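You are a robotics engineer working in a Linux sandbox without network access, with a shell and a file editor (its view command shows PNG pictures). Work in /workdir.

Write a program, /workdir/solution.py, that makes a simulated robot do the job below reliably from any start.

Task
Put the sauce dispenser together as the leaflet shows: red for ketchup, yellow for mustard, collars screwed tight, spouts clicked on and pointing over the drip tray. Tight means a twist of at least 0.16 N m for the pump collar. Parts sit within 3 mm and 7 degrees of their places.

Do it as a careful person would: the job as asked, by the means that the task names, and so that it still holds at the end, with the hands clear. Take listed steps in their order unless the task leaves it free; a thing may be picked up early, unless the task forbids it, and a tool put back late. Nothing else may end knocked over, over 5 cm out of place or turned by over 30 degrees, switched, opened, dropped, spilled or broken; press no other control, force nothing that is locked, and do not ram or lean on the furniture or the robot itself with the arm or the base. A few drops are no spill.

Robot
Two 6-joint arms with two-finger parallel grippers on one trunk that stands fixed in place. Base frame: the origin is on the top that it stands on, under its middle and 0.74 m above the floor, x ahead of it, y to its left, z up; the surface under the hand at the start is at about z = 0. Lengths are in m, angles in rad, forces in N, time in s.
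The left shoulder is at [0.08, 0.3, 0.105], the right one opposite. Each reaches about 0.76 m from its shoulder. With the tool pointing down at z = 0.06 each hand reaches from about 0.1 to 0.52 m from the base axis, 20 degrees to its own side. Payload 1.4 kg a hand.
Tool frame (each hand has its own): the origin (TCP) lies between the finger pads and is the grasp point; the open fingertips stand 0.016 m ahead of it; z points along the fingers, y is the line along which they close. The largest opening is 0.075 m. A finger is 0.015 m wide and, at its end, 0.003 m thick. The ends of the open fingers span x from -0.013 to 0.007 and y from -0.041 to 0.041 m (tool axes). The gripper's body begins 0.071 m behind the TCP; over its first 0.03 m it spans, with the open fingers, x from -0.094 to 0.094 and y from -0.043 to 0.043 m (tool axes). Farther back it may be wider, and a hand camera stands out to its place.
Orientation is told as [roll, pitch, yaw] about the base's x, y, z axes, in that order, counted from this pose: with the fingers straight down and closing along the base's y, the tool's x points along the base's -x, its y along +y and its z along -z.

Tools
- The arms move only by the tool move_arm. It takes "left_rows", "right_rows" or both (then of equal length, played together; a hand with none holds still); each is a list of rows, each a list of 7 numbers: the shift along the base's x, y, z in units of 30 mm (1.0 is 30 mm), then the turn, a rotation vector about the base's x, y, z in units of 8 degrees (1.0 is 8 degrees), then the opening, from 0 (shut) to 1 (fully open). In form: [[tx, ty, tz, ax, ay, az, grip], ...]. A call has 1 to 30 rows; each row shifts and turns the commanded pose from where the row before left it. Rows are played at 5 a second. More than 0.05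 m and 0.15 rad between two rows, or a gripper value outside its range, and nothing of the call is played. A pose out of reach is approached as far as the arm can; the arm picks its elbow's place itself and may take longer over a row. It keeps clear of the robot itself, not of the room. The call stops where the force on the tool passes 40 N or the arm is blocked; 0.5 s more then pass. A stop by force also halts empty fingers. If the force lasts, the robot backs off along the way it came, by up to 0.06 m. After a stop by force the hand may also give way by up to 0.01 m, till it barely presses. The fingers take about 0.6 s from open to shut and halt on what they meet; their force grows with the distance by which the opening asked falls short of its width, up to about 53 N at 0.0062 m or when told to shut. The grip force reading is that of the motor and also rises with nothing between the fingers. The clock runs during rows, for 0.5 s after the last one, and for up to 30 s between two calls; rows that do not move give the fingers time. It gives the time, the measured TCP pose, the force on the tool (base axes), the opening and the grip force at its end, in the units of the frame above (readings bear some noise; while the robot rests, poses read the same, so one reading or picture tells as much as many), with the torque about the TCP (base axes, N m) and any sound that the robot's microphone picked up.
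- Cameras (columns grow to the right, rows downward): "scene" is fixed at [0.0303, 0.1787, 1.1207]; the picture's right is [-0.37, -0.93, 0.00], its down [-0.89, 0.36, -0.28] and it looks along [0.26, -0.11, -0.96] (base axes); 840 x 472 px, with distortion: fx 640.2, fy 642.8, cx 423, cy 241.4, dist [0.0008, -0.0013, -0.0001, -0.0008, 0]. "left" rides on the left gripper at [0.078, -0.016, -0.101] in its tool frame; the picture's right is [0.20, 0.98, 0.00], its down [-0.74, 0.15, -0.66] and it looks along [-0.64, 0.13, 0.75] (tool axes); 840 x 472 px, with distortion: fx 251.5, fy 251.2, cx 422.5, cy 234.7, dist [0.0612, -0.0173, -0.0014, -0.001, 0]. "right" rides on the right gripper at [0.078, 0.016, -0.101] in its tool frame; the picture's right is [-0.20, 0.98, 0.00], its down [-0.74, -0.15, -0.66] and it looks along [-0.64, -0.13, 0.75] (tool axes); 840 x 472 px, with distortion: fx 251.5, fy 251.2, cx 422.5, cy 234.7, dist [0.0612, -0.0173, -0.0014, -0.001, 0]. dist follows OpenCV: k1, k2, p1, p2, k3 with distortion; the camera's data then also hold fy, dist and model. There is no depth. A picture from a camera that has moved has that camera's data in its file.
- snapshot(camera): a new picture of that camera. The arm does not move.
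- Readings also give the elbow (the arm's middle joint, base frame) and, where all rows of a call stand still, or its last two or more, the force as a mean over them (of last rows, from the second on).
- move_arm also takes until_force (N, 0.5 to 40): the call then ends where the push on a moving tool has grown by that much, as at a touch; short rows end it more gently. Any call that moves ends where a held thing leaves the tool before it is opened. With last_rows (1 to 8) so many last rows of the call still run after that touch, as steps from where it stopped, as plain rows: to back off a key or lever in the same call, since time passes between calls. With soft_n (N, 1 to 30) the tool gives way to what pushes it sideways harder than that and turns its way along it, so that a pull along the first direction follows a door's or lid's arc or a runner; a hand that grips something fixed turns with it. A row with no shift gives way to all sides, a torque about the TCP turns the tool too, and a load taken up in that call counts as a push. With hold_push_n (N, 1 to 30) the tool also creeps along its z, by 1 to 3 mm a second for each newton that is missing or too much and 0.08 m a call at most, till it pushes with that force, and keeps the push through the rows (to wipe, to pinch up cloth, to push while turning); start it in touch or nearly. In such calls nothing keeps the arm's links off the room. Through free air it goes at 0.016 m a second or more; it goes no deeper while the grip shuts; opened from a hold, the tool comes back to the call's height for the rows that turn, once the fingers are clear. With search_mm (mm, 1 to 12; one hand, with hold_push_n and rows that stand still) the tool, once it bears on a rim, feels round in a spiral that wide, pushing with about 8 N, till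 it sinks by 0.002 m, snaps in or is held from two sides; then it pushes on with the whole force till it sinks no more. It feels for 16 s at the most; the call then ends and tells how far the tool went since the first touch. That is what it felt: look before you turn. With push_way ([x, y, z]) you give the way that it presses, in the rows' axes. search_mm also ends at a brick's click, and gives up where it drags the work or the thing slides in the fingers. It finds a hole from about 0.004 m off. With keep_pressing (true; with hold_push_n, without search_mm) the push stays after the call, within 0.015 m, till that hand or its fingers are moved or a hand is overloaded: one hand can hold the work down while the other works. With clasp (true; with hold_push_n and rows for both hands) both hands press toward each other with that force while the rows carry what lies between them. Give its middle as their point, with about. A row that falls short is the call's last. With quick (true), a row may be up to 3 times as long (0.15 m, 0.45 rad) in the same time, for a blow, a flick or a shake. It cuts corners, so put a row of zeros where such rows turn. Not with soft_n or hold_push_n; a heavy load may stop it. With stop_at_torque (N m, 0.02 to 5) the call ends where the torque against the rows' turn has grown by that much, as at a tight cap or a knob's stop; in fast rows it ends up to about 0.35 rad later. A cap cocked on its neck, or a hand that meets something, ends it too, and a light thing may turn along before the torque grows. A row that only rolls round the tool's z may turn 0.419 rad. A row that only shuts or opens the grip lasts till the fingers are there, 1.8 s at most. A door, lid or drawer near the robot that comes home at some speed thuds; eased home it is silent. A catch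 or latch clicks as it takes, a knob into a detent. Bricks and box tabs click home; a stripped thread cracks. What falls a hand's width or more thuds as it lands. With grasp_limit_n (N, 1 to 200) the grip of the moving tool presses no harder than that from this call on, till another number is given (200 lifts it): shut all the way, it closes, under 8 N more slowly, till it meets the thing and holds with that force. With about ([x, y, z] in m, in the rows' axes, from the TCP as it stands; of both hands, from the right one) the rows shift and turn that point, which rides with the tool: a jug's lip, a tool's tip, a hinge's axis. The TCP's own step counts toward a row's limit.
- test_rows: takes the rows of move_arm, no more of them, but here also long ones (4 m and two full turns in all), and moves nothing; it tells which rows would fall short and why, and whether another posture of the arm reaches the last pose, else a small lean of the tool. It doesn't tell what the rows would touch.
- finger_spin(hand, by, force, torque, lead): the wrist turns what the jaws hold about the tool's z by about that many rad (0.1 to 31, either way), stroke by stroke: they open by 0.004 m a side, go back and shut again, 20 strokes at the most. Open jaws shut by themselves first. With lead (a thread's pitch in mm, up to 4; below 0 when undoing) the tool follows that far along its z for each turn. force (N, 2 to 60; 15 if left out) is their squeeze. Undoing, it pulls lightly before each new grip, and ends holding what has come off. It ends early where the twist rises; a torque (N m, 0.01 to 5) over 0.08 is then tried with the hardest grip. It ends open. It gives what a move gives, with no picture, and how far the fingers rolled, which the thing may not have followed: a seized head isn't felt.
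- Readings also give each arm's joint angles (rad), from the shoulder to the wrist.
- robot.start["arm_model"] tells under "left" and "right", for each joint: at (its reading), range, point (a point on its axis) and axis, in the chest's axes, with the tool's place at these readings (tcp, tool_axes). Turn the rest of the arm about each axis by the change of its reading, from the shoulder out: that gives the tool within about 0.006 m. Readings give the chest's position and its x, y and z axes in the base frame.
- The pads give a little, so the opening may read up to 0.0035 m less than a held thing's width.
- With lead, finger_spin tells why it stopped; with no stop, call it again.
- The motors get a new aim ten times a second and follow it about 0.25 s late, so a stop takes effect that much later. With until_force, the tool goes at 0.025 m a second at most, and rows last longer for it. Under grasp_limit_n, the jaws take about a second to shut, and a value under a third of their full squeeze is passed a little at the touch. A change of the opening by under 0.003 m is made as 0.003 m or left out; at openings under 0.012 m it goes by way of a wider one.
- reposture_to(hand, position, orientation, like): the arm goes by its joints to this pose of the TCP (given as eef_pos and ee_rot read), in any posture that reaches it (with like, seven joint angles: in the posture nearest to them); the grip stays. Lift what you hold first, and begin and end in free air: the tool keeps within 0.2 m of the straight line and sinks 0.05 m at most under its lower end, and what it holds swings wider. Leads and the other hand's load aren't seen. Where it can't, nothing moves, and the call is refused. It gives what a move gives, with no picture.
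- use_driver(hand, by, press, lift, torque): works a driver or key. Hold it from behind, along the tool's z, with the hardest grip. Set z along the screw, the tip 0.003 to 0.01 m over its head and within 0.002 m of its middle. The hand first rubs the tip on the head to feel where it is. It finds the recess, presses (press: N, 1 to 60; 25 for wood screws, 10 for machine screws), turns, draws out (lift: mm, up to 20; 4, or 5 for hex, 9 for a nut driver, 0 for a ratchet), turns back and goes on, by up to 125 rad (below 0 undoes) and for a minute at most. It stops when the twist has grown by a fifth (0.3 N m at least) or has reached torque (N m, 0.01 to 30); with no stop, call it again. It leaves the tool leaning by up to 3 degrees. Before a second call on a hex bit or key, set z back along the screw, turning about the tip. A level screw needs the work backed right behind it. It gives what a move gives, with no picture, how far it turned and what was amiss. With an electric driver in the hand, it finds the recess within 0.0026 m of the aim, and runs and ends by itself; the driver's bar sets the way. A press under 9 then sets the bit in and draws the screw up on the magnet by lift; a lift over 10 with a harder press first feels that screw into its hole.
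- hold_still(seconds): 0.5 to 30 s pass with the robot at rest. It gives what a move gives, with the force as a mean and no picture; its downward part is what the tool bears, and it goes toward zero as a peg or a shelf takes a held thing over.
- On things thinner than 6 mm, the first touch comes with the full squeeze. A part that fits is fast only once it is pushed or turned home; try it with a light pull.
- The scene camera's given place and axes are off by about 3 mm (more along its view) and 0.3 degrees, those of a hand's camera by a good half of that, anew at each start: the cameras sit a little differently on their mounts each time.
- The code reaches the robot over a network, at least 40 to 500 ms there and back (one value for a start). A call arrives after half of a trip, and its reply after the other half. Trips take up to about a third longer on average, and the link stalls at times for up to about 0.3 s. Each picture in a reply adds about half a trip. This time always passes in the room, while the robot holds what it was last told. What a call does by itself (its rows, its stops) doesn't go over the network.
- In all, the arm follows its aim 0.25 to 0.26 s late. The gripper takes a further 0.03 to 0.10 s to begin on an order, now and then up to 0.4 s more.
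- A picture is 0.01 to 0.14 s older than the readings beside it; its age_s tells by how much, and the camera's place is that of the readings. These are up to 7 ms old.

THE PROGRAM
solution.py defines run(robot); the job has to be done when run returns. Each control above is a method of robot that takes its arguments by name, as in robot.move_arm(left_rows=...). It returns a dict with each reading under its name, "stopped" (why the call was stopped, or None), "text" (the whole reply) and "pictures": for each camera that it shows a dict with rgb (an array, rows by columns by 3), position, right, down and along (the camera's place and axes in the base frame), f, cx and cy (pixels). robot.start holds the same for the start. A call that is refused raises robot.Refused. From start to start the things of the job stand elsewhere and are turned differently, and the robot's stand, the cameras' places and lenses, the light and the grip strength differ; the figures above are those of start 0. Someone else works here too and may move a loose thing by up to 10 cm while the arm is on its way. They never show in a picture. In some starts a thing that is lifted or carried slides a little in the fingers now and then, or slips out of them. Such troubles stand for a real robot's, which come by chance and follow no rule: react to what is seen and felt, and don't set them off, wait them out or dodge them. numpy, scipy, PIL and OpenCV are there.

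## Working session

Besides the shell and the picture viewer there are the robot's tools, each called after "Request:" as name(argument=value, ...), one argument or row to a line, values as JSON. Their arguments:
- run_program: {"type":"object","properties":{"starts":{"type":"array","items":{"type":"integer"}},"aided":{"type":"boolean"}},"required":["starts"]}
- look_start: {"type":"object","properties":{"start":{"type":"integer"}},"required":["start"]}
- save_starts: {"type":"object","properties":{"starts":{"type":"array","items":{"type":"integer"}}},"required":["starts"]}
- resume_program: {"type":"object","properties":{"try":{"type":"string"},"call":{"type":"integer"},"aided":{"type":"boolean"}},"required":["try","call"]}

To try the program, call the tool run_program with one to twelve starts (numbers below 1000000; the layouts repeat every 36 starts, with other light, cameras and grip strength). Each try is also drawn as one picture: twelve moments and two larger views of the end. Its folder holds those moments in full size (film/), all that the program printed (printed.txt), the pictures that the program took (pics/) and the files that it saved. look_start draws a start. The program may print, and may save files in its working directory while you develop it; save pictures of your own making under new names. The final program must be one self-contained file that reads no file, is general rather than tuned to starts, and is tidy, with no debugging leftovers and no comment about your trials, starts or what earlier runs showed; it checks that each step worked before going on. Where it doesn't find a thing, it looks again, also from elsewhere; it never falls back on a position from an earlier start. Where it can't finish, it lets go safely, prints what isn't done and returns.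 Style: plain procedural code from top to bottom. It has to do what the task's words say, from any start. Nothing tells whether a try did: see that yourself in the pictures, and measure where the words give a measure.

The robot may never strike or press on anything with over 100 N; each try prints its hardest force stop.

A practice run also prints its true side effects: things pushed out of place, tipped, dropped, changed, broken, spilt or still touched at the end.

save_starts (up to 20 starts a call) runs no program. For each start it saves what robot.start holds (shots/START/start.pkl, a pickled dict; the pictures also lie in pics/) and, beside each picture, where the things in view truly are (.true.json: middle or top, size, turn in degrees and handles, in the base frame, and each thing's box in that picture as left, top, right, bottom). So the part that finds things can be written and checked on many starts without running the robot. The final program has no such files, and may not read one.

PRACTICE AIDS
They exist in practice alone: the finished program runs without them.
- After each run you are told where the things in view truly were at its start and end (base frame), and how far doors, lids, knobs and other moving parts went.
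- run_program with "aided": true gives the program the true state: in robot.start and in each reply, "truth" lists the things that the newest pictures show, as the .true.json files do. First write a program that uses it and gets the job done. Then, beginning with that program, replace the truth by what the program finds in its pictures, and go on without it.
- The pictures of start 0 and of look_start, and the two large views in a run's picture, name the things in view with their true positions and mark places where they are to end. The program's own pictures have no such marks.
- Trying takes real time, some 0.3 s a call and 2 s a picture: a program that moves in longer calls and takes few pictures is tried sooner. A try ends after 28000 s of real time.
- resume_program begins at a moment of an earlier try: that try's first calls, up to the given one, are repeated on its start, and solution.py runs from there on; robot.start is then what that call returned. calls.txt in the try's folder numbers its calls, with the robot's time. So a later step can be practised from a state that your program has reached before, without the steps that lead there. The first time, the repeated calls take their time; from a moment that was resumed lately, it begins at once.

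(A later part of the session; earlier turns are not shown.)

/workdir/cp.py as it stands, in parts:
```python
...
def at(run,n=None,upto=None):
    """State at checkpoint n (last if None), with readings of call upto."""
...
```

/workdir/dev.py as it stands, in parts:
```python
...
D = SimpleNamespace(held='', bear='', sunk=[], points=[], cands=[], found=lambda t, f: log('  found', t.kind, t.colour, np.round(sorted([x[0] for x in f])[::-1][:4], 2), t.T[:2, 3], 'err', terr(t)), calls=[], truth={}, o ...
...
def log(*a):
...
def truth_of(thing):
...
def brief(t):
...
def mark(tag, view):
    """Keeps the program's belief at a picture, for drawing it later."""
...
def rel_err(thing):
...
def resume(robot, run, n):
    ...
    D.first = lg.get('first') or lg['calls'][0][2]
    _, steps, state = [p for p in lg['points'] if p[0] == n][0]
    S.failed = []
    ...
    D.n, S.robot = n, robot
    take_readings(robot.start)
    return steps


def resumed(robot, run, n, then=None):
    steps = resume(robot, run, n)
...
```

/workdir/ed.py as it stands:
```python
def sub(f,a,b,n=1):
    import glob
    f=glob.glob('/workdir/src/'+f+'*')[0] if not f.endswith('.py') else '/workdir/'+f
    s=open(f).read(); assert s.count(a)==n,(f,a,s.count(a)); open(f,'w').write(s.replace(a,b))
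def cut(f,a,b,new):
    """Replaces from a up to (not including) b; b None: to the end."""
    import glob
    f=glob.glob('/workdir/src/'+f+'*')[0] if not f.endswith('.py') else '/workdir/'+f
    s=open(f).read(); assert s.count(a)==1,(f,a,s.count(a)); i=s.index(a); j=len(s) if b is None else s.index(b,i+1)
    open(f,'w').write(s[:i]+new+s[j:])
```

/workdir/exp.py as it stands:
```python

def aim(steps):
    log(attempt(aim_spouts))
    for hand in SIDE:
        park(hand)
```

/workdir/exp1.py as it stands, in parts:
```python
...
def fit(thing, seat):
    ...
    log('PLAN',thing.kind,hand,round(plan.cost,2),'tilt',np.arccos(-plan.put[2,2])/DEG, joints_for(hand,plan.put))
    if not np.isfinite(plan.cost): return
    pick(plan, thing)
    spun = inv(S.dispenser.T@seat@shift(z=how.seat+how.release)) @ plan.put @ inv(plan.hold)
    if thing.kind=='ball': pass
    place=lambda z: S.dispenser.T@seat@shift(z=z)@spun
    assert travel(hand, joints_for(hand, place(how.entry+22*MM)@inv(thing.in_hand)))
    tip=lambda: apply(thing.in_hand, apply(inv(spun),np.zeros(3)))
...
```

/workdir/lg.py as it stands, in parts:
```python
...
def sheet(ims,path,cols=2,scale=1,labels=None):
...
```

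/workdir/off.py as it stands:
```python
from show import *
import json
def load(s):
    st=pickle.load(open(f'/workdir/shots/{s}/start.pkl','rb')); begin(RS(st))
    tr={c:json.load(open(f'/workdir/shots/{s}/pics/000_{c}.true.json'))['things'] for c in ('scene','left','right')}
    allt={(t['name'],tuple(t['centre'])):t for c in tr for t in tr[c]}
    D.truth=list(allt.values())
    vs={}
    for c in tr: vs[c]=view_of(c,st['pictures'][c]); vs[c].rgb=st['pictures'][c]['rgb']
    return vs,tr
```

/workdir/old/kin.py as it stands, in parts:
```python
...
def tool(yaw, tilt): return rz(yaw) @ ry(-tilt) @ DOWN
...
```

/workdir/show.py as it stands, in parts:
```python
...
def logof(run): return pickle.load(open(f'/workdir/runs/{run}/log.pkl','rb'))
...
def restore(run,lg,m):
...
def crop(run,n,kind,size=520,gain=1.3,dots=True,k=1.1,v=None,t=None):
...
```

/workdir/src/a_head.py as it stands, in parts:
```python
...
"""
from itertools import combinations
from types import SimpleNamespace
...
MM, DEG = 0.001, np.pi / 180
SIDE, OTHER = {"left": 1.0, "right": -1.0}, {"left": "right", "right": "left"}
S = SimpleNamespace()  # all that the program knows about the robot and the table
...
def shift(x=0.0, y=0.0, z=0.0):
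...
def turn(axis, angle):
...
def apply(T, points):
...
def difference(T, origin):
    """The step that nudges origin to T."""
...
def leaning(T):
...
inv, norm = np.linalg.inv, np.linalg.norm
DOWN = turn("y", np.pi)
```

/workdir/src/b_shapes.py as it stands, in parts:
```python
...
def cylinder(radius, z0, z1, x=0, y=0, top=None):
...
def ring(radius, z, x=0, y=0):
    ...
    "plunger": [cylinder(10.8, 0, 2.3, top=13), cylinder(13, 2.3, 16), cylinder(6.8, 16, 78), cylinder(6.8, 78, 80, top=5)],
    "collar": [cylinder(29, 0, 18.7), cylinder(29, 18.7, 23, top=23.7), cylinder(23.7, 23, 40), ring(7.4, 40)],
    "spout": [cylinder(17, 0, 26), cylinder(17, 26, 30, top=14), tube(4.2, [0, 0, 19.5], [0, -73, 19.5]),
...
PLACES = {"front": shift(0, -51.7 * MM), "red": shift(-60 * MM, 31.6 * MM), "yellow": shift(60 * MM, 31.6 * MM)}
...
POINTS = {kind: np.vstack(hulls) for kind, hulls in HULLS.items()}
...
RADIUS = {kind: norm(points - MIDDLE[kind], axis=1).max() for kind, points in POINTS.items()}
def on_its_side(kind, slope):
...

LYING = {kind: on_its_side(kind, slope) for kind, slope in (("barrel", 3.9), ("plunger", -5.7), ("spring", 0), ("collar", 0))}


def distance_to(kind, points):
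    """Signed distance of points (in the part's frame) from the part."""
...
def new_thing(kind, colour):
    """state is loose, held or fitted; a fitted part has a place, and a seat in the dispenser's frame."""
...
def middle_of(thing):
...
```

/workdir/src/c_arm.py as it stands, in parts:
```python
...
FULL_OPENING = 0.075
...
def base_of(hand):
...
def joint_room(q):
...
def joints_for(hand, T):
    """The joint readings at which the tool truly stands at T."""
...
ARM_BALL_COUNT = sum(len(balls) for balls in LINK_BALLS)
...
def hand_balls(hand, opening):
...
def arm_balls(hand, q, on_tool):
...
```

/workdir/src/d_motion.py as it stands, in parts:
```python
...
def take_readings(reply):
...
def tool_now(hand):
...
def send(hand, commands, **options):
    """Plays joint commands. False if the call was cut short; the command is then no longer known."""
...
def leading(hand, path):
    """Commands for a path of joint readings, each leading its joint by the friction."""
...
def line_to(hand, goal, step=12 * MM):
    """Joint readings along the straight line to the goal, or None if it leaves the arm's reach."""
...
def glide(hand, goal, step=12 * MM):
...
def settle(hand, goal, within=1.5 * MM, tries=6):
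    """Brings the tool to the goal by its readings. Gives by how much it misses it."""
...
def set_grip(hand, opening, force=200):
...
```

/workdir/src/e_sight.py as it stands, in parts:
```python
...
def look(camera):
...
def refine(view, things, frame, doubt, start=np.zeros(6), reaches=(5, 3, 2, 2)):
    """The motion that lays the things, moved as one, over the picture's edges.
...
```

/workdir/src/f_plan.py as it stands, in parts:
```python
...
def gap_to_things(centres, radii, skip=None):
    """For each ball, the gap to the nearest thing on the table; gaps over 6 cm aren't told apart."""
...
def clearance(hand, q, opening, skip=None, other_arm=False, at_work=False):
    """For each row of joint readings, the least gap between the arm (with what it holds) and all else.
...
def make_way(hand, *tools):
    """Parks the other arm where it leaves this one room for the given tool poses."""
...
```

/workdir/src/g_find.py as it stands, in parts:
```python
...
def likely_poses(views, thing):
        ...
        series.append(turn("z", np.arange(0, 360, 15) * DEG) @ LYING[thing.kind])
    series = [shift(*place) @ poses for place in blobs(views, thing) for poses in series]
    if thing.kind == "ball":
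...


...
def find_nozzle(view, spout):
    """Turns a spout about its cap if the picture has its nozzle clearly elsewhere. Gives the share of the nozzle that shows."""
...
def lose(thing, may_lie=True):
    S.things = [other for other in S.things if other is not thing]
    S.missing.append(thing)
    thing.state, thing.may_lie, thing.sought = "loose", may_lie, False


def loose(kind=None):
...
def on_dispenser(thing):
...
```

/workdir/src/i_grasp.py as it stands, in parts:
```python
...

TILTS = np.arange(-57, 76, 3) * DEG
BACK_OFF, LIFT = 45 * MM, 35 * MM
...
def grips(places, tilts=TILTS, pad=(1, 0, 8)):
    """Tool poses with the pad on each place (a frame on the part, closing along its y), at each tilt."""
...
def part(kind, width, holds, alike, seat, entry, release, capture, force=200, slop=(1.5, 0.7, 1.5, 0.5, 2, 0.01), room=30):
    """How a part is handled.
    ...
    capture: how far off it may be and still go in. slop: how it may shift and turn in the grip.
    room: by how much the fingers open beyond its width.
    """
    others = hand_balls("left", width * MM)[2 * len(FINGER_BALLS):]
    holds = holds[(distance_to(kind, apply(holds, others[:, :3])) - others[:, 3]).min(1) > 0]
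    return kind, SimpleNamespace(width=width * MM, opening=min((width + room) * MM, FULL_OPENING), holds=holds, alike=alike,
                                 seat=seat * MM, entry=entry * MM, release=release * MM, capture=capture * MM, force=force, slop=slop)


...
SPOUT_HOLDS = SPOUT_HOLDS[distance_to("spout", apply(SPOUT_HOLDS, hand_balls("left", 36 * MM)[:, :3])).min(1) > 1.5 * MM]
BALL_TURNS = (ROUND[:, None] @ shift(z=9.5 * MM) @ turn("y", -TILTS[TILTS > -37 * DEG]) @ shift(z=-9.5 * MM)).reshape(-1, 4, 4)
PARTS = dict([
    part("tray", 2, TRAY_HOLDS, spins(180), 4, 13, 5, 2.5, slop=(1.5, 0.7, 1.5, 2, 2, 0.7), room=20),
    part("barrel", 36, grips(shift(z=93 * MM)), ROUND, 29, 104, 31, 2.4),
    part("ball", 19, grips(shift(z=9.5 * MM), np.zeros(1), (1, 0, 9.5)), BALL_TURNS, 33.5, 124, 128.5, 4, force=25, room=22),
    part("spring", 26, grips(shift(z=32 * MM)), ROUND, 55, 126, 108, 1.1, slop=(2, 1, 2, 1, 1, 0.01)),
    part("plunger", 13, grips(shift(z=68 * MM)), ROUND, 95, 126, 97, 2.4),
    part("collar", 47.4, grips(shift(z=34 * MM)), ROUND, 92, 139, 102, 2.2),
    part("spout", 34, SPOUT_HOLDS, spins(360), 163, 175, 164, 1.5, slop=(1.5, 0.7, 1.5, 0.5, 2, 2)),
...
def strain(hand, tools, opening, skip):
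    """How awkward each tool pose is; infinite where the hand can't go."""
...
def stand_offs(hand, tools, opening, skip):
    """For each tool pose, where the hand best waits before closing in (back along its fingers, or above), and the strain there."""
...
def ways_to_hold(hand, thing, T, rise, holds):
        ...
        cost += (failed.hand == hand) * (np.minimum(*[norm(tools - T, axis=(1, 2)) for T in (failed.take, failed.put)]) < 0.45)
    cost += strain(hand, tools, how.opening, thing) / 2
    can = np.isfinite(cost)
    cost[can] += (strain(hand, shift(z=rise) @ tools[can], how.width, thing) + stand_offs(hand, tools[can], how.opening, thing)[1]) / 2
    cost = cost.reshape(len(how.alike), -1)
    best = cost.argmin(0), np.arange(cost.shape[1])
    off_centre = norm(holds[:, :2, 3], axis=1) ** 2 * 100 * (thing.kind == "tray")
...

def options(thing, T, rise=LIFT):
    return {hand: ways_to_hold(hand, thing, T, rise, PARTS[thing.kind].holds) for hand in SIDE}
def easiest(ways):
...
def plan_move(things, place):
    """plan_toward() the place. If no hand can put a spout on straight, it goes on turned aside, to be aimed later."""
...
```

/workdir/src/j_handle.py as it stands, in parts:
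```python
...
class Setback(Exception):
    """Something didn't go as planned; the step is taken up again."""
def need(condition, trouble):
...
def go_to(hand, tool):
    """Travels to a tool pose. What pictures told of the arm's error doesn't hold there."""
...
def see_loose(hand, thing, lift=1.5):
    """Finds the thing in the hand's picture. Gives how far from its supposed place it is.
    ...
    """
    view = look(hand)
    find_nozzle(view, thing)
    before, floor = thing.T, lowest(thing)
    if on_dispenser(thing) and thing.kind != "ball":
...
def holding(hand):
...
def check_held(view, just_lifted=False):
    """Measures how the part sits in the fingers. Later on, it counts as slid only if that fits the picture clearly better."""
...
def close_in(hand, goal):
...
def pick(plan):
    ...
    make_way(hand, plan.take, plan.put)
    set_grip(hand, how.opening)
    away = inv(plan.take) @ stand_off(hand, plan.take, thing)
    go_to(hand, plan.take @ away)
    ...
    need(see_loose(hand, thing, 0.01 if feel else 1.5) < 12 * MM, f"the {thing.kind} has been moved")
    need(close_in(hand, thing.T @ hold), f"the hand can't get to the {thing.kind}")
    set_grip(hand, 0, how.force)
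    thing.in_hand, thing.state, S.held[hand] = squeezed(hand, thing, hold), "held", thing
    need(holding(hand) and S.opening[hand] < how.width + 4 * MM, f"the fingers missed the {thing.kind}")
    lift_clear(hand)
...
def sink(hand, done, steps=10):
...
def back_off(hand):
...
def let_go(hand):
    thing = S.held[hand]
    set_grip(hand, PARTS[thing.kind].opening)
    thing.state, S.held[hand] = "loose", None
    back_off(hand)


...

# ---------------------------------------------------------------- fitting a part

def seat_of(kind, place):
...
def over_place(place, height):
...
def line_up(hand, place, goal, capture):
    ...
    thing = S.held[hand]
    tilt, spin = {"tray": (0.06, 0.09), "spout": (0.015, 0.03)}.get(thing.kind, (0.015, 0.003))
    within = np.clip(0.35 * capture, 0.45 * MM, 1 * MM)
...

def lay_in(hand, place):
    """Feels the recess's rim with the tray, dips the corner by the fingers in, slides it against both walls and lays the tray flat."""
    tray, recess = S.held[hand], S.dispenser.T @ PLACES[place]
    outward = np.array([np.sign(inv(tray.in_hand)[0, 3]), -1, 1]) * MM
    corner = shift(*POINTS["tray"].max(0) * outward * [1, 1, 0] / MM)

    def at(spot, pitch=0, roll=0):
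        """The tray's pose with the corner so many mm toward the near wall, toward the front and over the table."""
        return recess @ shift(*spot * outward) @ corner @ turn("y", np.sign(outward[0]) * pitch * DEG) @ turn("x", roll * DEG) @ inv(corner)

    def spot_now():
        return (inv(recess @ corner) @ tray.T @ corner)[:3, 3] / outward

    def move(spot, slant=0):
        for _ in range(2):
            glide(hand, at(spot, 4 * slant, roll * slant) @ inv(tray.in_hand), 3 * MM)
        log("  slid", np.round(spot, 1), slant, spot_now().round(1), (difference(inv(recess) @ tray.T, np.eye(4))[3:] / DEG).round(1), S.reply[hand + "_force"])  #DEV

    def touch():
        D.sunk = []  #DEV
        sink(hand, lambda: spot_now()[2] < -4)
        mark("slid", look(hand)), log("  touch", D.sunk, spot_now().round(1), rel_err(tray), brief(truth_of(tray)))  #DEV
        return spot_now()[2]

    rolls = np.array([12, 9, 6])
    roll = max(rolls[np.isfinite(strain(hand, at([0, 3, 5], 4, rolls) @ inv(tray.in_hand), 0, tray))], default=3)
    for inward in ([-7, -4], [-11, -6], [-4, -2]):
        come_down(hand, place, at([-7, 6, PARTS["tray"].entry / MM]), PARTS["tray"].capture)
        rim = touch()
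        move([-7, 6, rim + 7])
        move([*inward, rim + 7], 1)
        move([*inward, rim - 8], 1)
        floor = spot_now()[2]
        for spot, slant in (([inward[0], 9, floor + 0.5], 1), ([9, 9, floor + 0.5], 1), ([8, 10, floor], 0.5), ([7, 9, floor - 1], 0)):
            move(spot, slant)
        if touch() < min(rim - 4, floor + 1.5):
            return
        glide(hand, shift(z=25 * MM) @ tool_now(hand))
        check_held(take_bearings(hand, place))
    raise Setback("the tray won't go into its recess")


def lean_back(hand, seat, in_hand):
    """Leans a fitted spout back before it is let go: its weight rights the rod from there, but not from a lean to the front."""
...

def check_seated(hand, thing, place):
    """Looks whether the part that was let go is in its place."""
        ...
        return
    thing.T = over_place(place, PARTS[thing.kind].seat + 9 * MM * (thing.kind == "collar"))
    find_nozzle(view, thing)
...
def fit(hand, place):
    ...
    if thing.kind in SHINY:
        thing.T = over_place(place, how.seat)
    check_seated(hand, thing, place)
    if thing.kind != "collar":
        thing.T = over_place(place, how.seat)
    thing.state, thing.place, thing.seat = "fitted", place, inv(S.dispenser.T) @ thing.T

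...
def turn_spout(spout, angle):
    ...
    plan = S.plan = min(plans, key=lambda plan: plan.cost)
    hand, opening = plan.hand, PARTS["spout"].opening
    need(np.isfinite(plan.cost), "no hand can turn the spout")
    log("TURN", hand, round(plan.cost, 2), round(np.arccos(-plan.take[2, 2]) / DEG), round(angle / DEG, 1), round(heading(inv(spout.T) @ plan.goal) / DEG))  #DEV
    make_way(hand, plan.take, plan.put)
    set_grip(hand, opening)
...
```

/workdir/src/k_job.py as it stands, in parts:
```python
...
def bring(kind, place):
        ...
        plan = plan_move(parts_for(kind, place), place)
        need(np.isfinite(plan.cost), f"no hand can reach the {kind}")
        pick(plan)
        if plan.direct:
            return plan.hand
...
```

```bash
cd /workdir && cat t5.py; cat > t6.py <<'EOF'
"""Plan feasibility after a random move of a part."""
from t5 import *
import time
rng=np.random.default_rng(int(sys.argv[1])); n=bad=0; t0=time.time()
for s in range(36):
    setup(s,'tray'); out=[]
    for kind in PARTS:
        for t,place in zip([t for t in S.things if t.kind==kind],['front'] if kind=='tray' else ['red','yellow']):
            T0=t.T
            for _ in range(50):
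                a=rng.uniform(0,2*np.pi); t.T=shift(*np.array([np.cos(a),np.sin(a),0])*rng.uniform(.04,.1))@T0
                g=gap_to_things(apply(t.T,POINTS[kind]),0,t).min()
                r=min(norm(middle_of(t)-base_of(h)) for h in SIDE)
                if 0.012<g and r<0.68 and t.T[0,3]>0.1 and t.T[0,3]<0.64: break
            n+=1
            if easiest(options(t,t.T))>6:
                p=plan_move([t],place)
                if p.cost>15: bad+=1; out.append(f"{kind}@{t.T[0,3]:.3f},{t.T[1,3]:.3f} gap {g*1e3:.0f} {p.cost:.1f}")
            t.T=T0
        S.things=[t for t in S.things if t.kind!=kind]
    if out: print(s,*out,sep='; ',flush=True)
print(n,bad,time.time()-t0)
EOF
(python3 t6.py 1 > o1.txt 2>&1 &) ; timeout 550 python3 t6.py 2 > o2.txt 2>&1; sleep 5; cat o1.txt o2.txt
```

```text
from off import *
D.out=open('/dev/null','w')
def setup(s,before=None):
    vs,tr=load(s); S.things=[]; S.missing=[]
    for k,T,x in true_things():
        t=new_thing(k,None); t.T=T; S.things.append(t)
        if k=='dispenser': S.dispenser=t
    for h in SIDE: S.q[h]=TUCKED+[.9*SIDE[h],0,0,0,0,0]
    for kind in PARTS:
        if kind==before: break
        S.things=[t for t in S.things if t.kind!=kind]
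    return vs
def best(t,holds,alike,top=2):
    how=PARTS[t.kind]
    for hand in SIDE:
        tools=(t.T@alike[:,None]@holds).reshape(-1,4,4); op=how.opening
        q=joints_for(hand,tools); room=joint_room(q); ok=room>0.035
        if not ok.any(): print(' ',hand,'no reach',room.max().round(3)); continue
        tools,q=tools[ok],q[ok]; g=clearance(hand,q,op,t,at_work=True)
        g2=np.array([np.where(joint_room(qq)>.035,clearance(hand,np.nan_to_num(qq),o,t,at_work=True),-1) for qq,o in ((joints_for(hand,shift(z=LIFT)@tools),how.width),(joints_for(hand,tools@shift(z=-BACK_OFF)),op))])
        for i in np.argsort(-np.minimum(g,g2.min(0)))[:top]:
            c,r=arm_balls(hand,q[i],hand_balls(hand,op)); c,r=c[2:],r[2:]
            gs={'table':(c[:,2]-r)}
            for u in S.things:
                if u is not t: gs[u.kind+str(np.round(u.T[:2,3],2))]=distance_to(u.kind,apply(inv(u.T),c))-r
            w=sorted(gs,key=lambda k:gs[k].min())[:2]
            print(' ',hand,'tilt',round(np.arccos(-tools[i,2,2])/DEG),'q',q[i].round(1),'gap',(g[i]/MM).round(),(g2[:,i]/MM).round(),[(k,int(gs[k].argmin()+2-ARM_BALL_COUNT),round(gs[k].min()/MM)) for k in w])
FT=np.arange(-60,78,3)*DEG; FS=turn('z',np.arange(72)*5*DEG)
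if __name__=='__main__':
  for s,kind,xy in ((7,'tray',(.78,.31)),(25,'tray',(.78,.19)),(25,'spout',(.59,.01)),(17,'spring',(.48,.03)),(5,'ball',(.527,.049))):
    setup(s,kind); t=min((t for t in S.things if t.kind==kind),key=lambda t:norm(t.T[:2,3]-xy))
    print(s,kind,t.T[:2,3],round(heading(t.T)/DEG),'disp',S.dispenser.T[:2,3],round(heading(S.dispenser.T)/DEG))
    holds,alike={'tray':(grips([shift(0, -23 * MM, 19 * MM) @ spin @ shift(x * MM) for spin in spins(180) for x in (-30, -45, -65, -82)]+ [shift(93 * MM, y*MM, 19 * MM) @ spin for spin in spins(180,90) for y in (-12,0,12)], FT),spins(180)),
     'spout':(grips(shift(z=14 * MM) @ turn("z", np.add.outer([90, 270], np.arange(-40,41,10)) * DEG), FT),spins(360)),'spring':(grips(shift(z=32*MM),FT),FS),
     'ball':(PARTS['ball'].holds,(FS[:, None] @ shift(z=9.5 * MM) @ turn("y", -FT) @ shift(z=-9.5 * MM)).reshape(-1, 4, 4))}[kind]
    best(t,holds,alike)
    if kind!='ball':
        S.things=[S.dispenser,t]; print('  alone'); best(t,holds,alike,1)
12; collar@0.787,0.379 gap 60 inf
22; spout@0.158,-0.273 gap 60 inf
7; tray@0.810,0.353 gap 60 inf
12; collar@0.855,0.297 gap 60 inf
25; tray@0.824,0.219 gap 60 inf
466 3 95.06000661849976
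```

```bash
cd /workdir && cat o1.txt | tail -3; cat > t.py <<'EOF'
from cp import *
D.out=open('/dev/null','w')
def why(t,holds=None,top=2):
    how=PARTS[t.kind]; holds=how.holds if holds is None else holds
    for hand in SIDE:
        tools=(t.T@how.alike[:,None]@holds).reshape(-1,4,4); op=how.opening
        q=joints_for(hand,tools); room=joint_room(q); ok=room>0.035
        if not ok.any(): print(' ',hand,'no reach',room.max().round(3)); continue
        tools,q=tools[ok],q[ok]; g=clearance(hand,q,op,t,at_work=True)
        g2=np.array([np.where(joint_room(qq)>.035,clearance(hand,np.nan_to_num(qq),o,t,at_work=True),-1) for qq,o in ((joints_for(hand,shift(z=LIFT)@tools),how.width),(joints_for(hand,tools@shift(z=-BACK_OFF)),op))])
        for i in np.argsort(-np.minimum(g,g2.min(0)))[:top]:
            c,r=arm_balls(hand,q[i],hand_balls(hand,op)); c,r=c[2:],r[2:]
            gs={'table':(c[:,2]-r)}
            for u in S.things:
                if u is not t: gs[u.kind+str(np.round(u.T[:2,3],2))]=distance_to(u.kind,apply(inv(u.T),c))-r
            keep=S.things; S.things=[]; gs['room']=gap_to_things(c,r); S.things=keep
            w=sorted(gs,key=lambda k:gs[k].min())[:2]
            print(' ',hand,'tilt',round(np.arccos(-tools[i,2,2])/DEG),'q',q[i].round(1),'gap',(g[i]/MM).round(),(g2[:,i]/MM).round(),[(k,int(gs[k].argmin()+2-ARM_BALL_COUNT),round(gs[k].min()/MM)) for k in w])
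if __name__=='__main__':
    lg,steps=at('029_start53'); S.failed=[]; S.slack={h:np.eye(4) for h in SIDE}
    t=loose('spring')[0]; t.T=shift(.466,-.036); 
    for op in (56,44,38):
        PARTS['spring'].opening=op*MM; print(op,plan_move([t],'yellow').cost); why(t)
    lg,steps=at('029_start50'); S.failed=[]; S.slack={h:np.eye(4) for h in SIDE}
    t=loose('collar')[0]
    for a in range(0,360,45):
        t.T=shift(.442,-.387)@turn('z',a*DEG)@LYING['collar']; p=plan_move([t],'yellow'); print(a,round(p.cost,1),p.direct,round(easiest(options(t,t.T)),1))
EOF
cp t.py why2.py; python3 t.py
```

```text
12; collar@0.787,0.379 gap 60 inf
22; spout@0.158,-0.273 gap 60 inf
466 2 102.80292916297913
56 inf
  left tilt 24 q [-0.7  1.   0.8  1.1  0.3  0.7] gap -9.0 [ 8. -6.] [('dispenser[0.36 0.03]', 21, -5), ('barrel[ 0.39 -0.03]', 37, -1)]
  left tilt 54 q [-0.4  1.   1.   1.  -1.   1.6] gap -9.0 [-2. -8.] [('dispenser[0.36 0.03]', 7, -9), ('room', -1, -3)]
  right tilt 15 q [ 0.6  0.9  0.8  1.3 -0.2 -0.7] gap -5.0 [11.  0.] [('barrel[ 0.39 -0.03]', 37, 0), ('dispenser[0.36 0.03]', 19, 1)]
  right tilt 15 q [ 0.6  0.9  0.8  1.3 -0.2 -0.6] gap -5.0 [13.  3.] [('barrel[ 0.39 -0.03]', 37, 0), ('dispenser[0.36 0.03]', 36, 4)]
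44 11.1363851828506
  left tilt 45 q [-0.4  1.   1.   1.1 -0.8  1.7] gap -5.0 [ 4. -4.] [('dispenser[0.36 0.03]', 7, -5), ('room', -1, 4)]
  left tilt 42 q [-0.4  1.   1.   1.1 -0.7  1.7] gap -5.0 [4. 4.] [('dispenser[0.36 0.03]', 7, -5), ('room', -1, 6)]
  right tilt 45 q [ 0.2  1.   1.   1.3  0.8 -1.5] gap -5.0 [6. 8.] [('dispenser[0.36 0.03]', 19, -5), ('spout[ 0.52 -0.1 ]', 11, -2)]
  right tilt 15 q [ 0.6  0.9  0.8  1.2 -0.1 -0.3] gap -5.0 [ 9. -2.] [('dispenser[0.36 0.03]', 7, -5), ('barrel[ 0.39 -0.03]', 37, 0)]
38 6.013471827633194
  left tilt 42 q [-0.4  1.   1.   1.1 -0.7  1.7] gap -3.0 [4. 4.] [('dispenser[0.36 0.03]', 7, -3), ('room', -1, 6)]
  left tilt 39 q [-0.4  1.   0.9  1.1 -0.7  1.7] gap -4.0 [0. 3.] [('dispenser[0.36 0.03]', 7, -3), ('room', -1, 1)]
  right tilt 42 q [ 0.2  1.   1.   1.3  0.7 -1.5] gap -3.0 [ 7. 11.] [('dispenser[0.36 0.03]', 19, -3), ('spout[ 0.52 -0.1 ]', 11, 3)]
  right tilt 39 q [ 0.3  1.   1.   1.3  0.7 -1.6] gap -3.0 [ 6. 10.] [('dispenser[0.36 0.03]', 19, -3), ('spout[ 0.52 -0.1 ]', 11, 7)]
0 inf True inf
45 2.1 True 0.7
90 2.0 True 0.7
135 2.3 True 0.6
180 2.3 True 0.6
225 2.1 True 0.8
270 2.0 True 0.6
315 2.4 True 1.0
```

```bash
cd /workdir && ls shots/12 shots/12/pics 2>/dev/null | head -20; cat off.py | head -30; python3 - <<'EOF'
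import json,glob
f=[f for f in glob.glob('/workdir/shots/12/**/*scene*.true.json',recursive=True)][0]
d=json.load(open(f)); d=d if isinstance(d,list) else d.get('things',d)
for t in d: print(t['name'],t['centre'],t['yaw'])
EOF
```

```text
shots/12:
pics
start.pkl

shots/12/pics:
000_left.json
000_left.png
000_left.true.json
000_right.json
000_right.png
000_right.true.json
000_scene.json
000_scene.png
000_scene.true.json
from show import *
import json
def load(s):
    st=pickle.load(open(f'/workdir/shots/{s}/start.pkl','rb')); begin(RS(st))
    tr={c:json.load(open(f'/workdir/shots/{s}/pics/000_{c}.true.json'))['things'] for c in ('scene','left','right')}
    allt={(t['name'],tuple(t['centre'])):t for c in tr for t in tr[c]}
    D.truth=list(allt.values())
    vs={}
    for c in tr: vs[c]=view_of(c,st['pictures'][c]); vs[c].rgb=st['pictures'][c]['rgb']
    return vs,tr
sauce dispenser [0.37, 0.139, 0.052] -136.0
drip tray [0.607, 0.249, 0.011] -141.0
pump barrel [0.523, 0.315, 0.049] 131.0
valve ball [0.384, -0.035, 0.01] 93.0
pump spring [0.33, 0.328, 0.02] 47.0
pump plunger [0.114, -0.197, 0.04] -47.0
pump barrel [0.539, 0.111, 0.049] 22.0
valve ball [0.262, -0.047, 0.01] 40.0
pump spring [0.293, -0.236, 0.02] 150.0
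pump plunger [0.591, 0.377, 0.04] 66.0
pump collar [0.827, 0.363, 0.02] -65.0
pump spout [0.459, 0.438, 0.015] -145.0
pump collar [0.188, -0.084, 0.02] 40.0
pump spout [0.025, -0.151, 0.015] -54.0
ball rest [0.262, -0.134, 0.007] -135.0
yellow mustard refill [0.198, -0.552, 0.13] -130.0
```

Request:
look_start(
  start=12,
)

```text
time: 0.0
left_eef_pos: [0.3994, 0.2933, 0.1192]
left_ee_rot: [-0.016, -0.002, 0.01]
left_force: [0.4, -0.2, 1.1]
left_torque: [-0.01, 0.0, 0.05]
left_opening: 0.075
left_grasp_force: 0.1
left_joint angles: [0.009, 0.435, 0.0, 1.316, 1.389, 1.555, 0.019]
left_elbow: [0.191, 0.2991, 0.344]
right_eef_pos: [0.3988, -0.2927, 0.1267]
right_ee_rot: [0.021, -0.002, -0.003]
right_force: [-0.4, 0.2, -1.0]
right_torque: [0.04, 0.02, -0.01]
right_opening: 0.075
right_grasp_force: 0.1
right_joint angles: [0.01, 0.435, 0.0, 1.288, 1.417, 1.55, 0.014]
right_elbow: [0.1909, -0.2991, 0.345]
chest position: [0.0, 0.0001, 0.105]
chest axes: [[1.0, 0.0, 0.0], [0.0, 1.0, 0.0], [0.0, 0.0, 1.0]]
pictures: runs/030_start12/pics/000_scene.png, runs/030_start12/pics/000_right.png, runs/030_start12/pics/000_left.png
```

View /workdir/runs/030_start12/pics/000_scene.png

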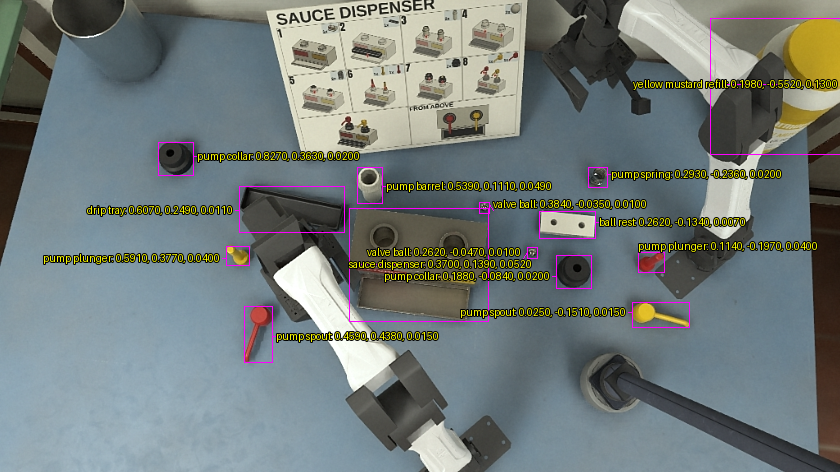

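```bash
cd /workdir && cat > t.py <<'EOF'
from show import *
run='029_start50'; lg=logof(run); ims=[]
for n in (604,609,612,615):
    m=[m for m in lg['views'] if m['n']==n][-1]; v=restore(run,lg,m)
    t=new_thing('collar',None); t.T=shift(.455,-.383,.04)@turn('x',np.pi); S.things=[t]
    ims.append(crop(run,n,'collar',380,1.8,True,1.6,v,t))
sheet(ims,'v/a.png',4,1,['']*4)
EOF
python3 t.py
```

```text
(no output)
```

View /workdir/v/a.png

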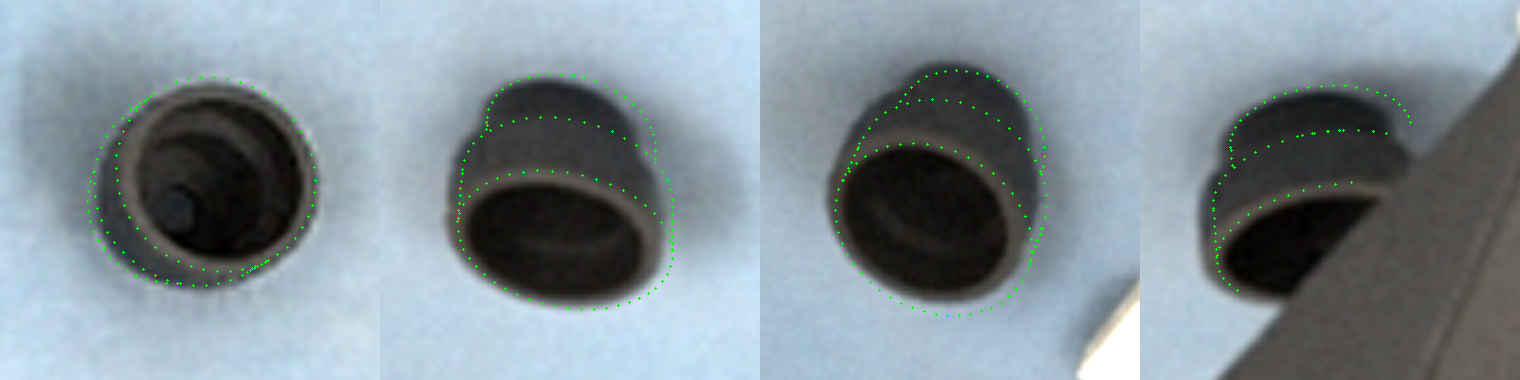

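```bash
cd /workdir && cat > e.py <<'EOF'
from ed import *
# shapes
sub('b','cylinder(23.7, 23, 40), ring(7.4, 40)],','cylinder(23.7, 23, 40), ring(7.4, 40), ring(24.7, 0)],')
sub('b','''("spring", 0), ("collar", 0))}
''','''("spring", 0), ("collar", 0))}
UPTURNED_COLLAR = on_its_side("collar", -90)
''')
sub('g','''    series = [shift(*place) @ poses for place in blobs''','''    if thing.may_lie and thing.kind == "collar":
        series.append(UPTURNED_COLLAR[None])
    series = [shift(*place) @ poses for place in blobs''')
# grasps
sub('i','TILTS = np.arange(-57, 76, 3) * DEG','TILTS = np.arange(-57, 91, 3) * DEG')
sub('i','''    room: by how much the fingers open beyond its width.
''','''    room: by how much the fingers open beyond its width, unless the place is cramped.
''')
sub('i','''    return kind, SimpleNamespace(width=width * MM, opening=min((width + room) * MM, FULL_OPENING), holds=holds, alike=alike,
                                 seat=seat * MM, entry=entry * MM, release=release * MM, capture=capture * MM, force=force, slop=slop)
''','''    return kind, SimpleNamespace(width=width * MM, wide=min((width + room) * MM, FULL_OPENING), narrow=(width + 12) * MM,
                                 holds=holds, alike=alike, seat=seat * MM, entry=entry * MM, release=release * MM,
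                                 capture=capture * MM, force=force, slop=slop)
''')
sub('i','''BALL_TURNS = (''','''COLLAR_HOLDS = np.r_[grips(shift(z=34 * MM)), grips(shift(z=9 * MM), np.r_[120:151:3, -150:-119:3] * DEG)]  # the latter turn it over
BALL_TURNS = (''')
sub('i','part("collar", 47.4, grips(shift(z=34 * MM)),','part("collar", 47.4, COLLAR_HOLDS,')
sub('i','33.5, 124, 128.5, 4,','33.5, 128, 132.5, 4,')
sub('i','''    cost += strain(hand, tools, how.opening, thing) / 2
    can = np.isfinite(cost)
    cost[can] += (strain(hand, shift(z=rise) @ tools[can], how.width, thing) + stand_offs(hand, tools[can], how.opening, thing)[1]) / 2
    cost = cost.reshape(len(how.alike), -1)
''','''
    def strain_with(opening):
        total = strain(hand, tools, opening, thing)
        can = np.isfinite(total)
        total[can] += strain(hand, shift(z=rise) @ tools[can], how.width, thing) + stand_offs(hand, tools[can], opening, thing)[1]
        return total / 2

    wide = strain_with(how.wide)
    cost = (cost + (wide if wide.min() < 3 else np.minimum(wide, strain_with(how.narrow) + 2))).reshape(len(how.alike), -1)
''')
sub('i','''def options(thing, T, rise=LIFT):''','''def opening_at(hand, thing, tool):
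    how = PARTS[thing.kind]
    wide, narrow = (strain(hand, tool[None], opening, thing)[0] for opening in (how.wide, how.narrow))
    return how.narrow if wide > narrow + 2 else how.wide


def options(thing, T, rise=LIFT):''')
# handling
sub('j','''    view = look(hand)
    find_nozzle(view, thing)
    before, floor''','''    view = take_bearings(hand, "front") if on_dispenser(thing) else look(hand)
    find_nozzle(view, thing)
    before, floor''')
sub('j','    set_grip(hand, how.opening)\n','    set_grip(hand, opening_at(hand, thing, plan.take))\n')
sub('j','''    need(close_in(hand, thing.T @ hold), f"the hand can't get to the {thing.kind}")''','''    deeper = 3 * MM * (thing.kind == "ball" and not feel)
    need(close_in(hand, shift(z=-deeper) @ thing.T @ hold), f"the hand can't get to the {thing.kind}")''')
sub('j','''    need(holding(hand) and S.opening[hand] < how.width + 4 * MM, f"the fingers missed the {thing.kind}")''',
'''    by_wide_end = thing.kind == "collar" and hold[2, 2] > 0.3
    need(holding(hand) and S.opening[hand] < how.width + (14 if by_wide_end else 4) * MM, f"the fingers missed the {thing.kind}")''')
sub('j','''    set_grip(hand, PARTS[thing.kind].opening)
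    thing.state, S.held[hand] = "loose", None
    back_off(hand)
''','''    opening = opening_at(hand, thing, tool_now(hand))
    set_grip(hand, opening)
    thing.state, S.held[hand] = "loose", None
    if S.opening[hand] < opening - 5 * MM:  # the fingertips are caught in a hole
        log("  caught", S.opening[hand], opening)  #DEV
        set_grip(hand, max(S.opening[hand] - 5 * MM, PARTS[thing.kind].width + 2 * MM))
        glide(hand, shift(z=15 * MM) @ tool_now(hand))
    back_off(hand)
''')
sub('j','''    hand, opening = plan.hand, PARTS["spout"].opening
    need(np.isfinite(plan.cost), "no hand can turn the spout")
''','''    need(np.isfinite(plan.cost), "no hand can turn the spout")
    hand, opening = plan.hand, opening_at(plan.hand, spout, plan.take)
''')
sub('j','{"tray": (0.06, 0.09),','{"tray": (0.03, 0.06),')
cut('j','def lay_in(hand, place):','def lean_back','''def lay_in(hand, place):
    """Dips the tray's corner by the fingers into the recess, and lays the tray down from there, feeling for the walls.

    It is in once walls stop it at both ends.
    """
    tray, recess = S.held[hand], S.dispenser.T @ PLACES[place]
    outward = np.array([np.sign(inv(tray.in_hand)[0, 3]), -1, 1]) * MM
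    corner = shift(*POINTS["tray"].max(0) * outward * [1, 1, 0] / MM)

    def at(spot, pitch, roll):
        """The tray's pose with the corner so many mm toward the near wall, toward the front and over the table."""
        slant = turn("y", np.sign(outward[0]) * pitch * DEG) @ turn("x", roll * DEG)
        return recess @ shift(*spot * outward) @ corner @ slant @ inv(corner)

    def spot_now():
        return (inv(recess @ corner) @ tray.T @ corner)[:3, 3] / outward

    def move(spot, *slant):
        glide(hand, at(spot, *slant) @ inv(tray.in_hand), 3 * MM)
        log("  slid", np.round(spot, 1), slant, spot_now().round(1), (difference(inv(recess) @ tray.T, np.eye(4))[3:] / DEG).round(1), S.reply[hand + "_force"])  #DEV

    def slide(spot, axis, end, *slant):
        """Slides the corner along an axis toward the end. Gives where a wall stops it, if one does."""
        spot, step = list(spot), np.copysign(5, end - spot[axis])
        for spot[axis] in np.arange(spot[axis], end, step):
            move(spot, *slant)
            if (spot[axis] - spot_now()[axis]) / step > 1.8:
                return spot_now()[axis]
        return None

    rolls = np.array([12, 9, 6])
    roll = max(rolls[np.isfinite(strain(hand, at([0, 3, 5], 5, rolls) @ inv(tray.in_hand), 0, tray))], default=3)
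    for x, y in ([-9, -4], [-16, -7], [-16, -1]):
        come_down(hand, place, at([x, y, PARTS["tray"].entry / MM], 5, roll), PARTS["tray"].capture)
        D.sunk = []  #DEV
        sink(hand, lambda: spot_now()[2] < -4)
        mark("slid", look(hand)), log("  touch", D.sunk, spot_now().round(1), rel_err(tray), brief(truth_of(tray)))  #DEV
        floor = spot_now()[2] - 1.5
        near = slide([x, y, floor], 0, 28, 5, roll)
        front = near and slide([near - 3.5, y, floor], 1, 22, -2, roll)
        far = front and slide([near - 3.5, front, floor], 0, near - 26, -2.5, 0)
        log("  walls", near, front, far)  #DEV
        if far and near - far < 12:
            return move([(near + far) / 2, front - 3, floor], 0, 0)
        glide(hand, shift(z=25 * MM) @ tool_now(hand))
        check_held(take_bearings(hand, place))
    raise Setback("the tray won't go into its recess")


''')
cut('j','def check_seated(hand, thing, place):','    thing.T = over_place(place, PARTS[thing.kind].seat + 9','''def check_dropped(hand, thing, place):
    """Looks, if need be from elsewhere, whether the barrel stands with a free mouth after a part was dropped into it."""
    barrel = fitted("barrel", place)
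    for view in islice(chain([take_bearings(hand, place)], views_onto(barrel)), 5):
        match = refine(view, [barrel], barrel.T, [0.5] * 6, reaches=(2, 2))[1]
        log("  mouth", round(match, 2), D.bear)  #DEV
        mark("seated", view)  #DEV
        if match > 0.4:
            return
    lose(thing)
    raise Setback(f"the {thing.kind} didn't drop into the barrel")


def check_seated(hand, thing, place):
    """Looks whether the part that was let go is in its place."""
    view = take_bearings(hand, place)
''')
sub('j','''        thing.T = over_place(place, how.seat)
    check_seated(hand, thing, place)
''','''        thing.T = over_place(place, how.seat)
        check_dropped(hand, thing, place)
    else:
        check_seated(hand, thing, place)
''')
sub('a','from itertools import combinations','from itertools import chain, combinations, islice')
sub('j','''# ---------------------------------------------------------------- fitting a part
''','''def drag_nearer(thing):
    """Presses the shut fingertips on the top of a thing that is too far off to grasp, and draws it toward the arm."""
    hand = min(SIDE, key=lambda hand: norm(middle_of(thing) - base_of(hand)))
    out, tip = middle_of(thing) - base_of(hand), np.array([0, 0, 16 * MM])
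    outward = turn("z", np.arctan2(out[1], out[0]))
    short, tilt, roll = np.reshape(np.meshgrid([0, 6, 12, 18], np.arange(30, 80, 3), np.arange(-90, 91, 15)), (3, -1))
    holds = outward @ shift(x=-short * MM) @ turn("y", -tilt * DEG) @ DOWN @ turn("z", roll * DEG) @ shift(*-tip)

    def top():
        return shift(*middle_of(thing)[:2], apply(thing.T, POINTS[thing.kind])[:, 2].max())

    cost = sum(strain(hand, shift(z=z) @ top() @ holds, 0, thing) for z in (0, LIFT)) + 0.2 * short + 0.03 * tilt
    need(np.isfinite(cost.min()) and norm(out) > 0.5, f"no hand can reach the {thing.kind}")
    hold = holds[cost.argmin()]
    log("DRAG", thing.kind, hand, cost.min(), short[cost.argmin()], tilt[cost.argmin()], roll[cost.argmin()])  #DEV
    make_way(hand, top() @ hold)
    set_grip(hand, 0, 12)
    go_to(hand, shift(z=LIFT) @ top() @ hold)
    need(see_loose(hand, thing) < 20 * MM, f"the {thing.kind} has been moved")
    settle(hand, shift(z=8 * MM) @ top() @ hold, 2 * MM)
    D.sunk = []  #DEV
    need(not sink(hand, lambda: (tool_now(hand) @ inv(hold))[2, 3] < top()[2, 3] - 12 * MM), f"the fingers missed the {thing.kind}")
    log("  on top", D.sunk, difference(tool_now(hand) @ inv(hold), top())[:3] / MM)  #DEV
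    pulls = outward @ turn("z", np.array([0, 20, -20, 40, -40]) * DEG) @ shift(x=-0.11)
    pull = max(pulls[:, :3, 3], key=lambda pull: gap_to_things(middle_of(thing) + np.outer([0.5, 1], pull), RADIUS[thing.kind], thing).min())
    path = line_to(hand, shift(*pull) @ tool_now(hand), 5 * MM)
    need(path is not None, f"no hand can reach the {thing.kind}")
    send(hand, leading(hand, path) + push_command(hand, tip, 3))
    log("  dragged", S.reply[hand + "_force"], brief(truth_of(thing)))  #DEV
    glide(hand, shift(z=LIFT) @ tool_now(hand))
    thing.T = shift(*pull) @ thing.T


# ---------------------------------------------------------------- fitting a part
''')
sub('k','''        need(np.isfinite(plan.cost), f"no hand can reach the {kind}")
        pick(plan)
''','''        if not np.isfinite(plan.cost):
            attempt(drag_nearer, plan.thing)
            lose(plan.thing)
            continue
        pick(plan)
''')
sub('g','''    S.missing.append(thing)
    thing.state''','''    S.missing = [other for other in S.missing if other is not thing] + [thing]
    thing.state''')
sub('dev.py',"    _, steps, state = [p for p in lg['points'] if p[0] == n][0]","    at, steps, state = [p for p in lg['points'] if p[0] <= n][-1]")
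sub('dev.py','''    take_readings(robot.start)
    return steps''','''    take_readings(robot.start)
    if at != n:
        S.command, S.synced = dict(S.q), dict.fromkeys(SIDE, False)
        S.grip = {h: S.opening[h] / FULL_OPENING for h in SIDE}
    return steps''')
EOF
python3 e.py && python3 build.py dev && grep -n "\.opening\b" src/*.py | grep -v "S\.opening"; cat > t.py <<'EOF'
from why2 import *
lg,steps=at('029_start53'); S.failed=[]; S.slack={h:np.eye(4) for h in SIDE}
t=loose('spring')[0]; t.T=shift(.466,-.036); p=plan_move([t],'yellow'); print(p.cost,p.direct,opening_at(p.hand,t,p.take))
lg,steps=at('029_start50'); S.failed=[]; S.slack={h:np.eye(4) for h in SIDE}
t=loose('collar')[0]
import time
for a in range(-45,46,45):
    t.T=shift(.442,-.387)@turn('z',a*DEG)@LYING['collar']; p=plan_move([t],'yellow'); print(a,round(p.cost,1),p.direct,round(easiest(options(t,t.T)),1))
for x,y in ((.455,-.383),(.6,-.3),(.3,-.2),(.25,.45)):
    t0=time.time(); t.T=shift(x,y)@UPTURNED_COLLAR; p=plan_move([t],'yellow'); print(x,y,round(p.cost,1),p.direct,p.hand,np.arccos(-p.take[2,2])/DEG,np.arccos(-p.put[2,2])/DEG,leaning(p.goal)/DEG,p.goal[:3,3],time.time()-t0)
EOF
python3 t.py
```

```text
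2618 lines
7.933164993946949 True 0.038
-45 2.3 True 0.5
0 2.5 True 0.6
45 2.1 True 0.6
0.455 -0.383 4.4 False right 48.000000000000014 42.34742276934648 90.0 [ 0.27  -0.263  0.029] 21.076088190078735
0.6 -0.3 4.6 False right 45.00000000000002 44.999999999999986 90.0 [ 0.27  -0.263  0.029] 20.768337726593018
0.3 -0.2 4.5 False right 42.00000000000004 47.999999999999986 90.0 [ 0.27  -0.263  0.029] 21.44062089920044
0.25 0.45 4.6 False left 45.0 45.00000000000001 90.0 [ 0.23  -0.143  0.029] 19.28391432762146
```

```bash
cd /workdir && N=1 python3 build.py dev
```

```text
2618 lines
```

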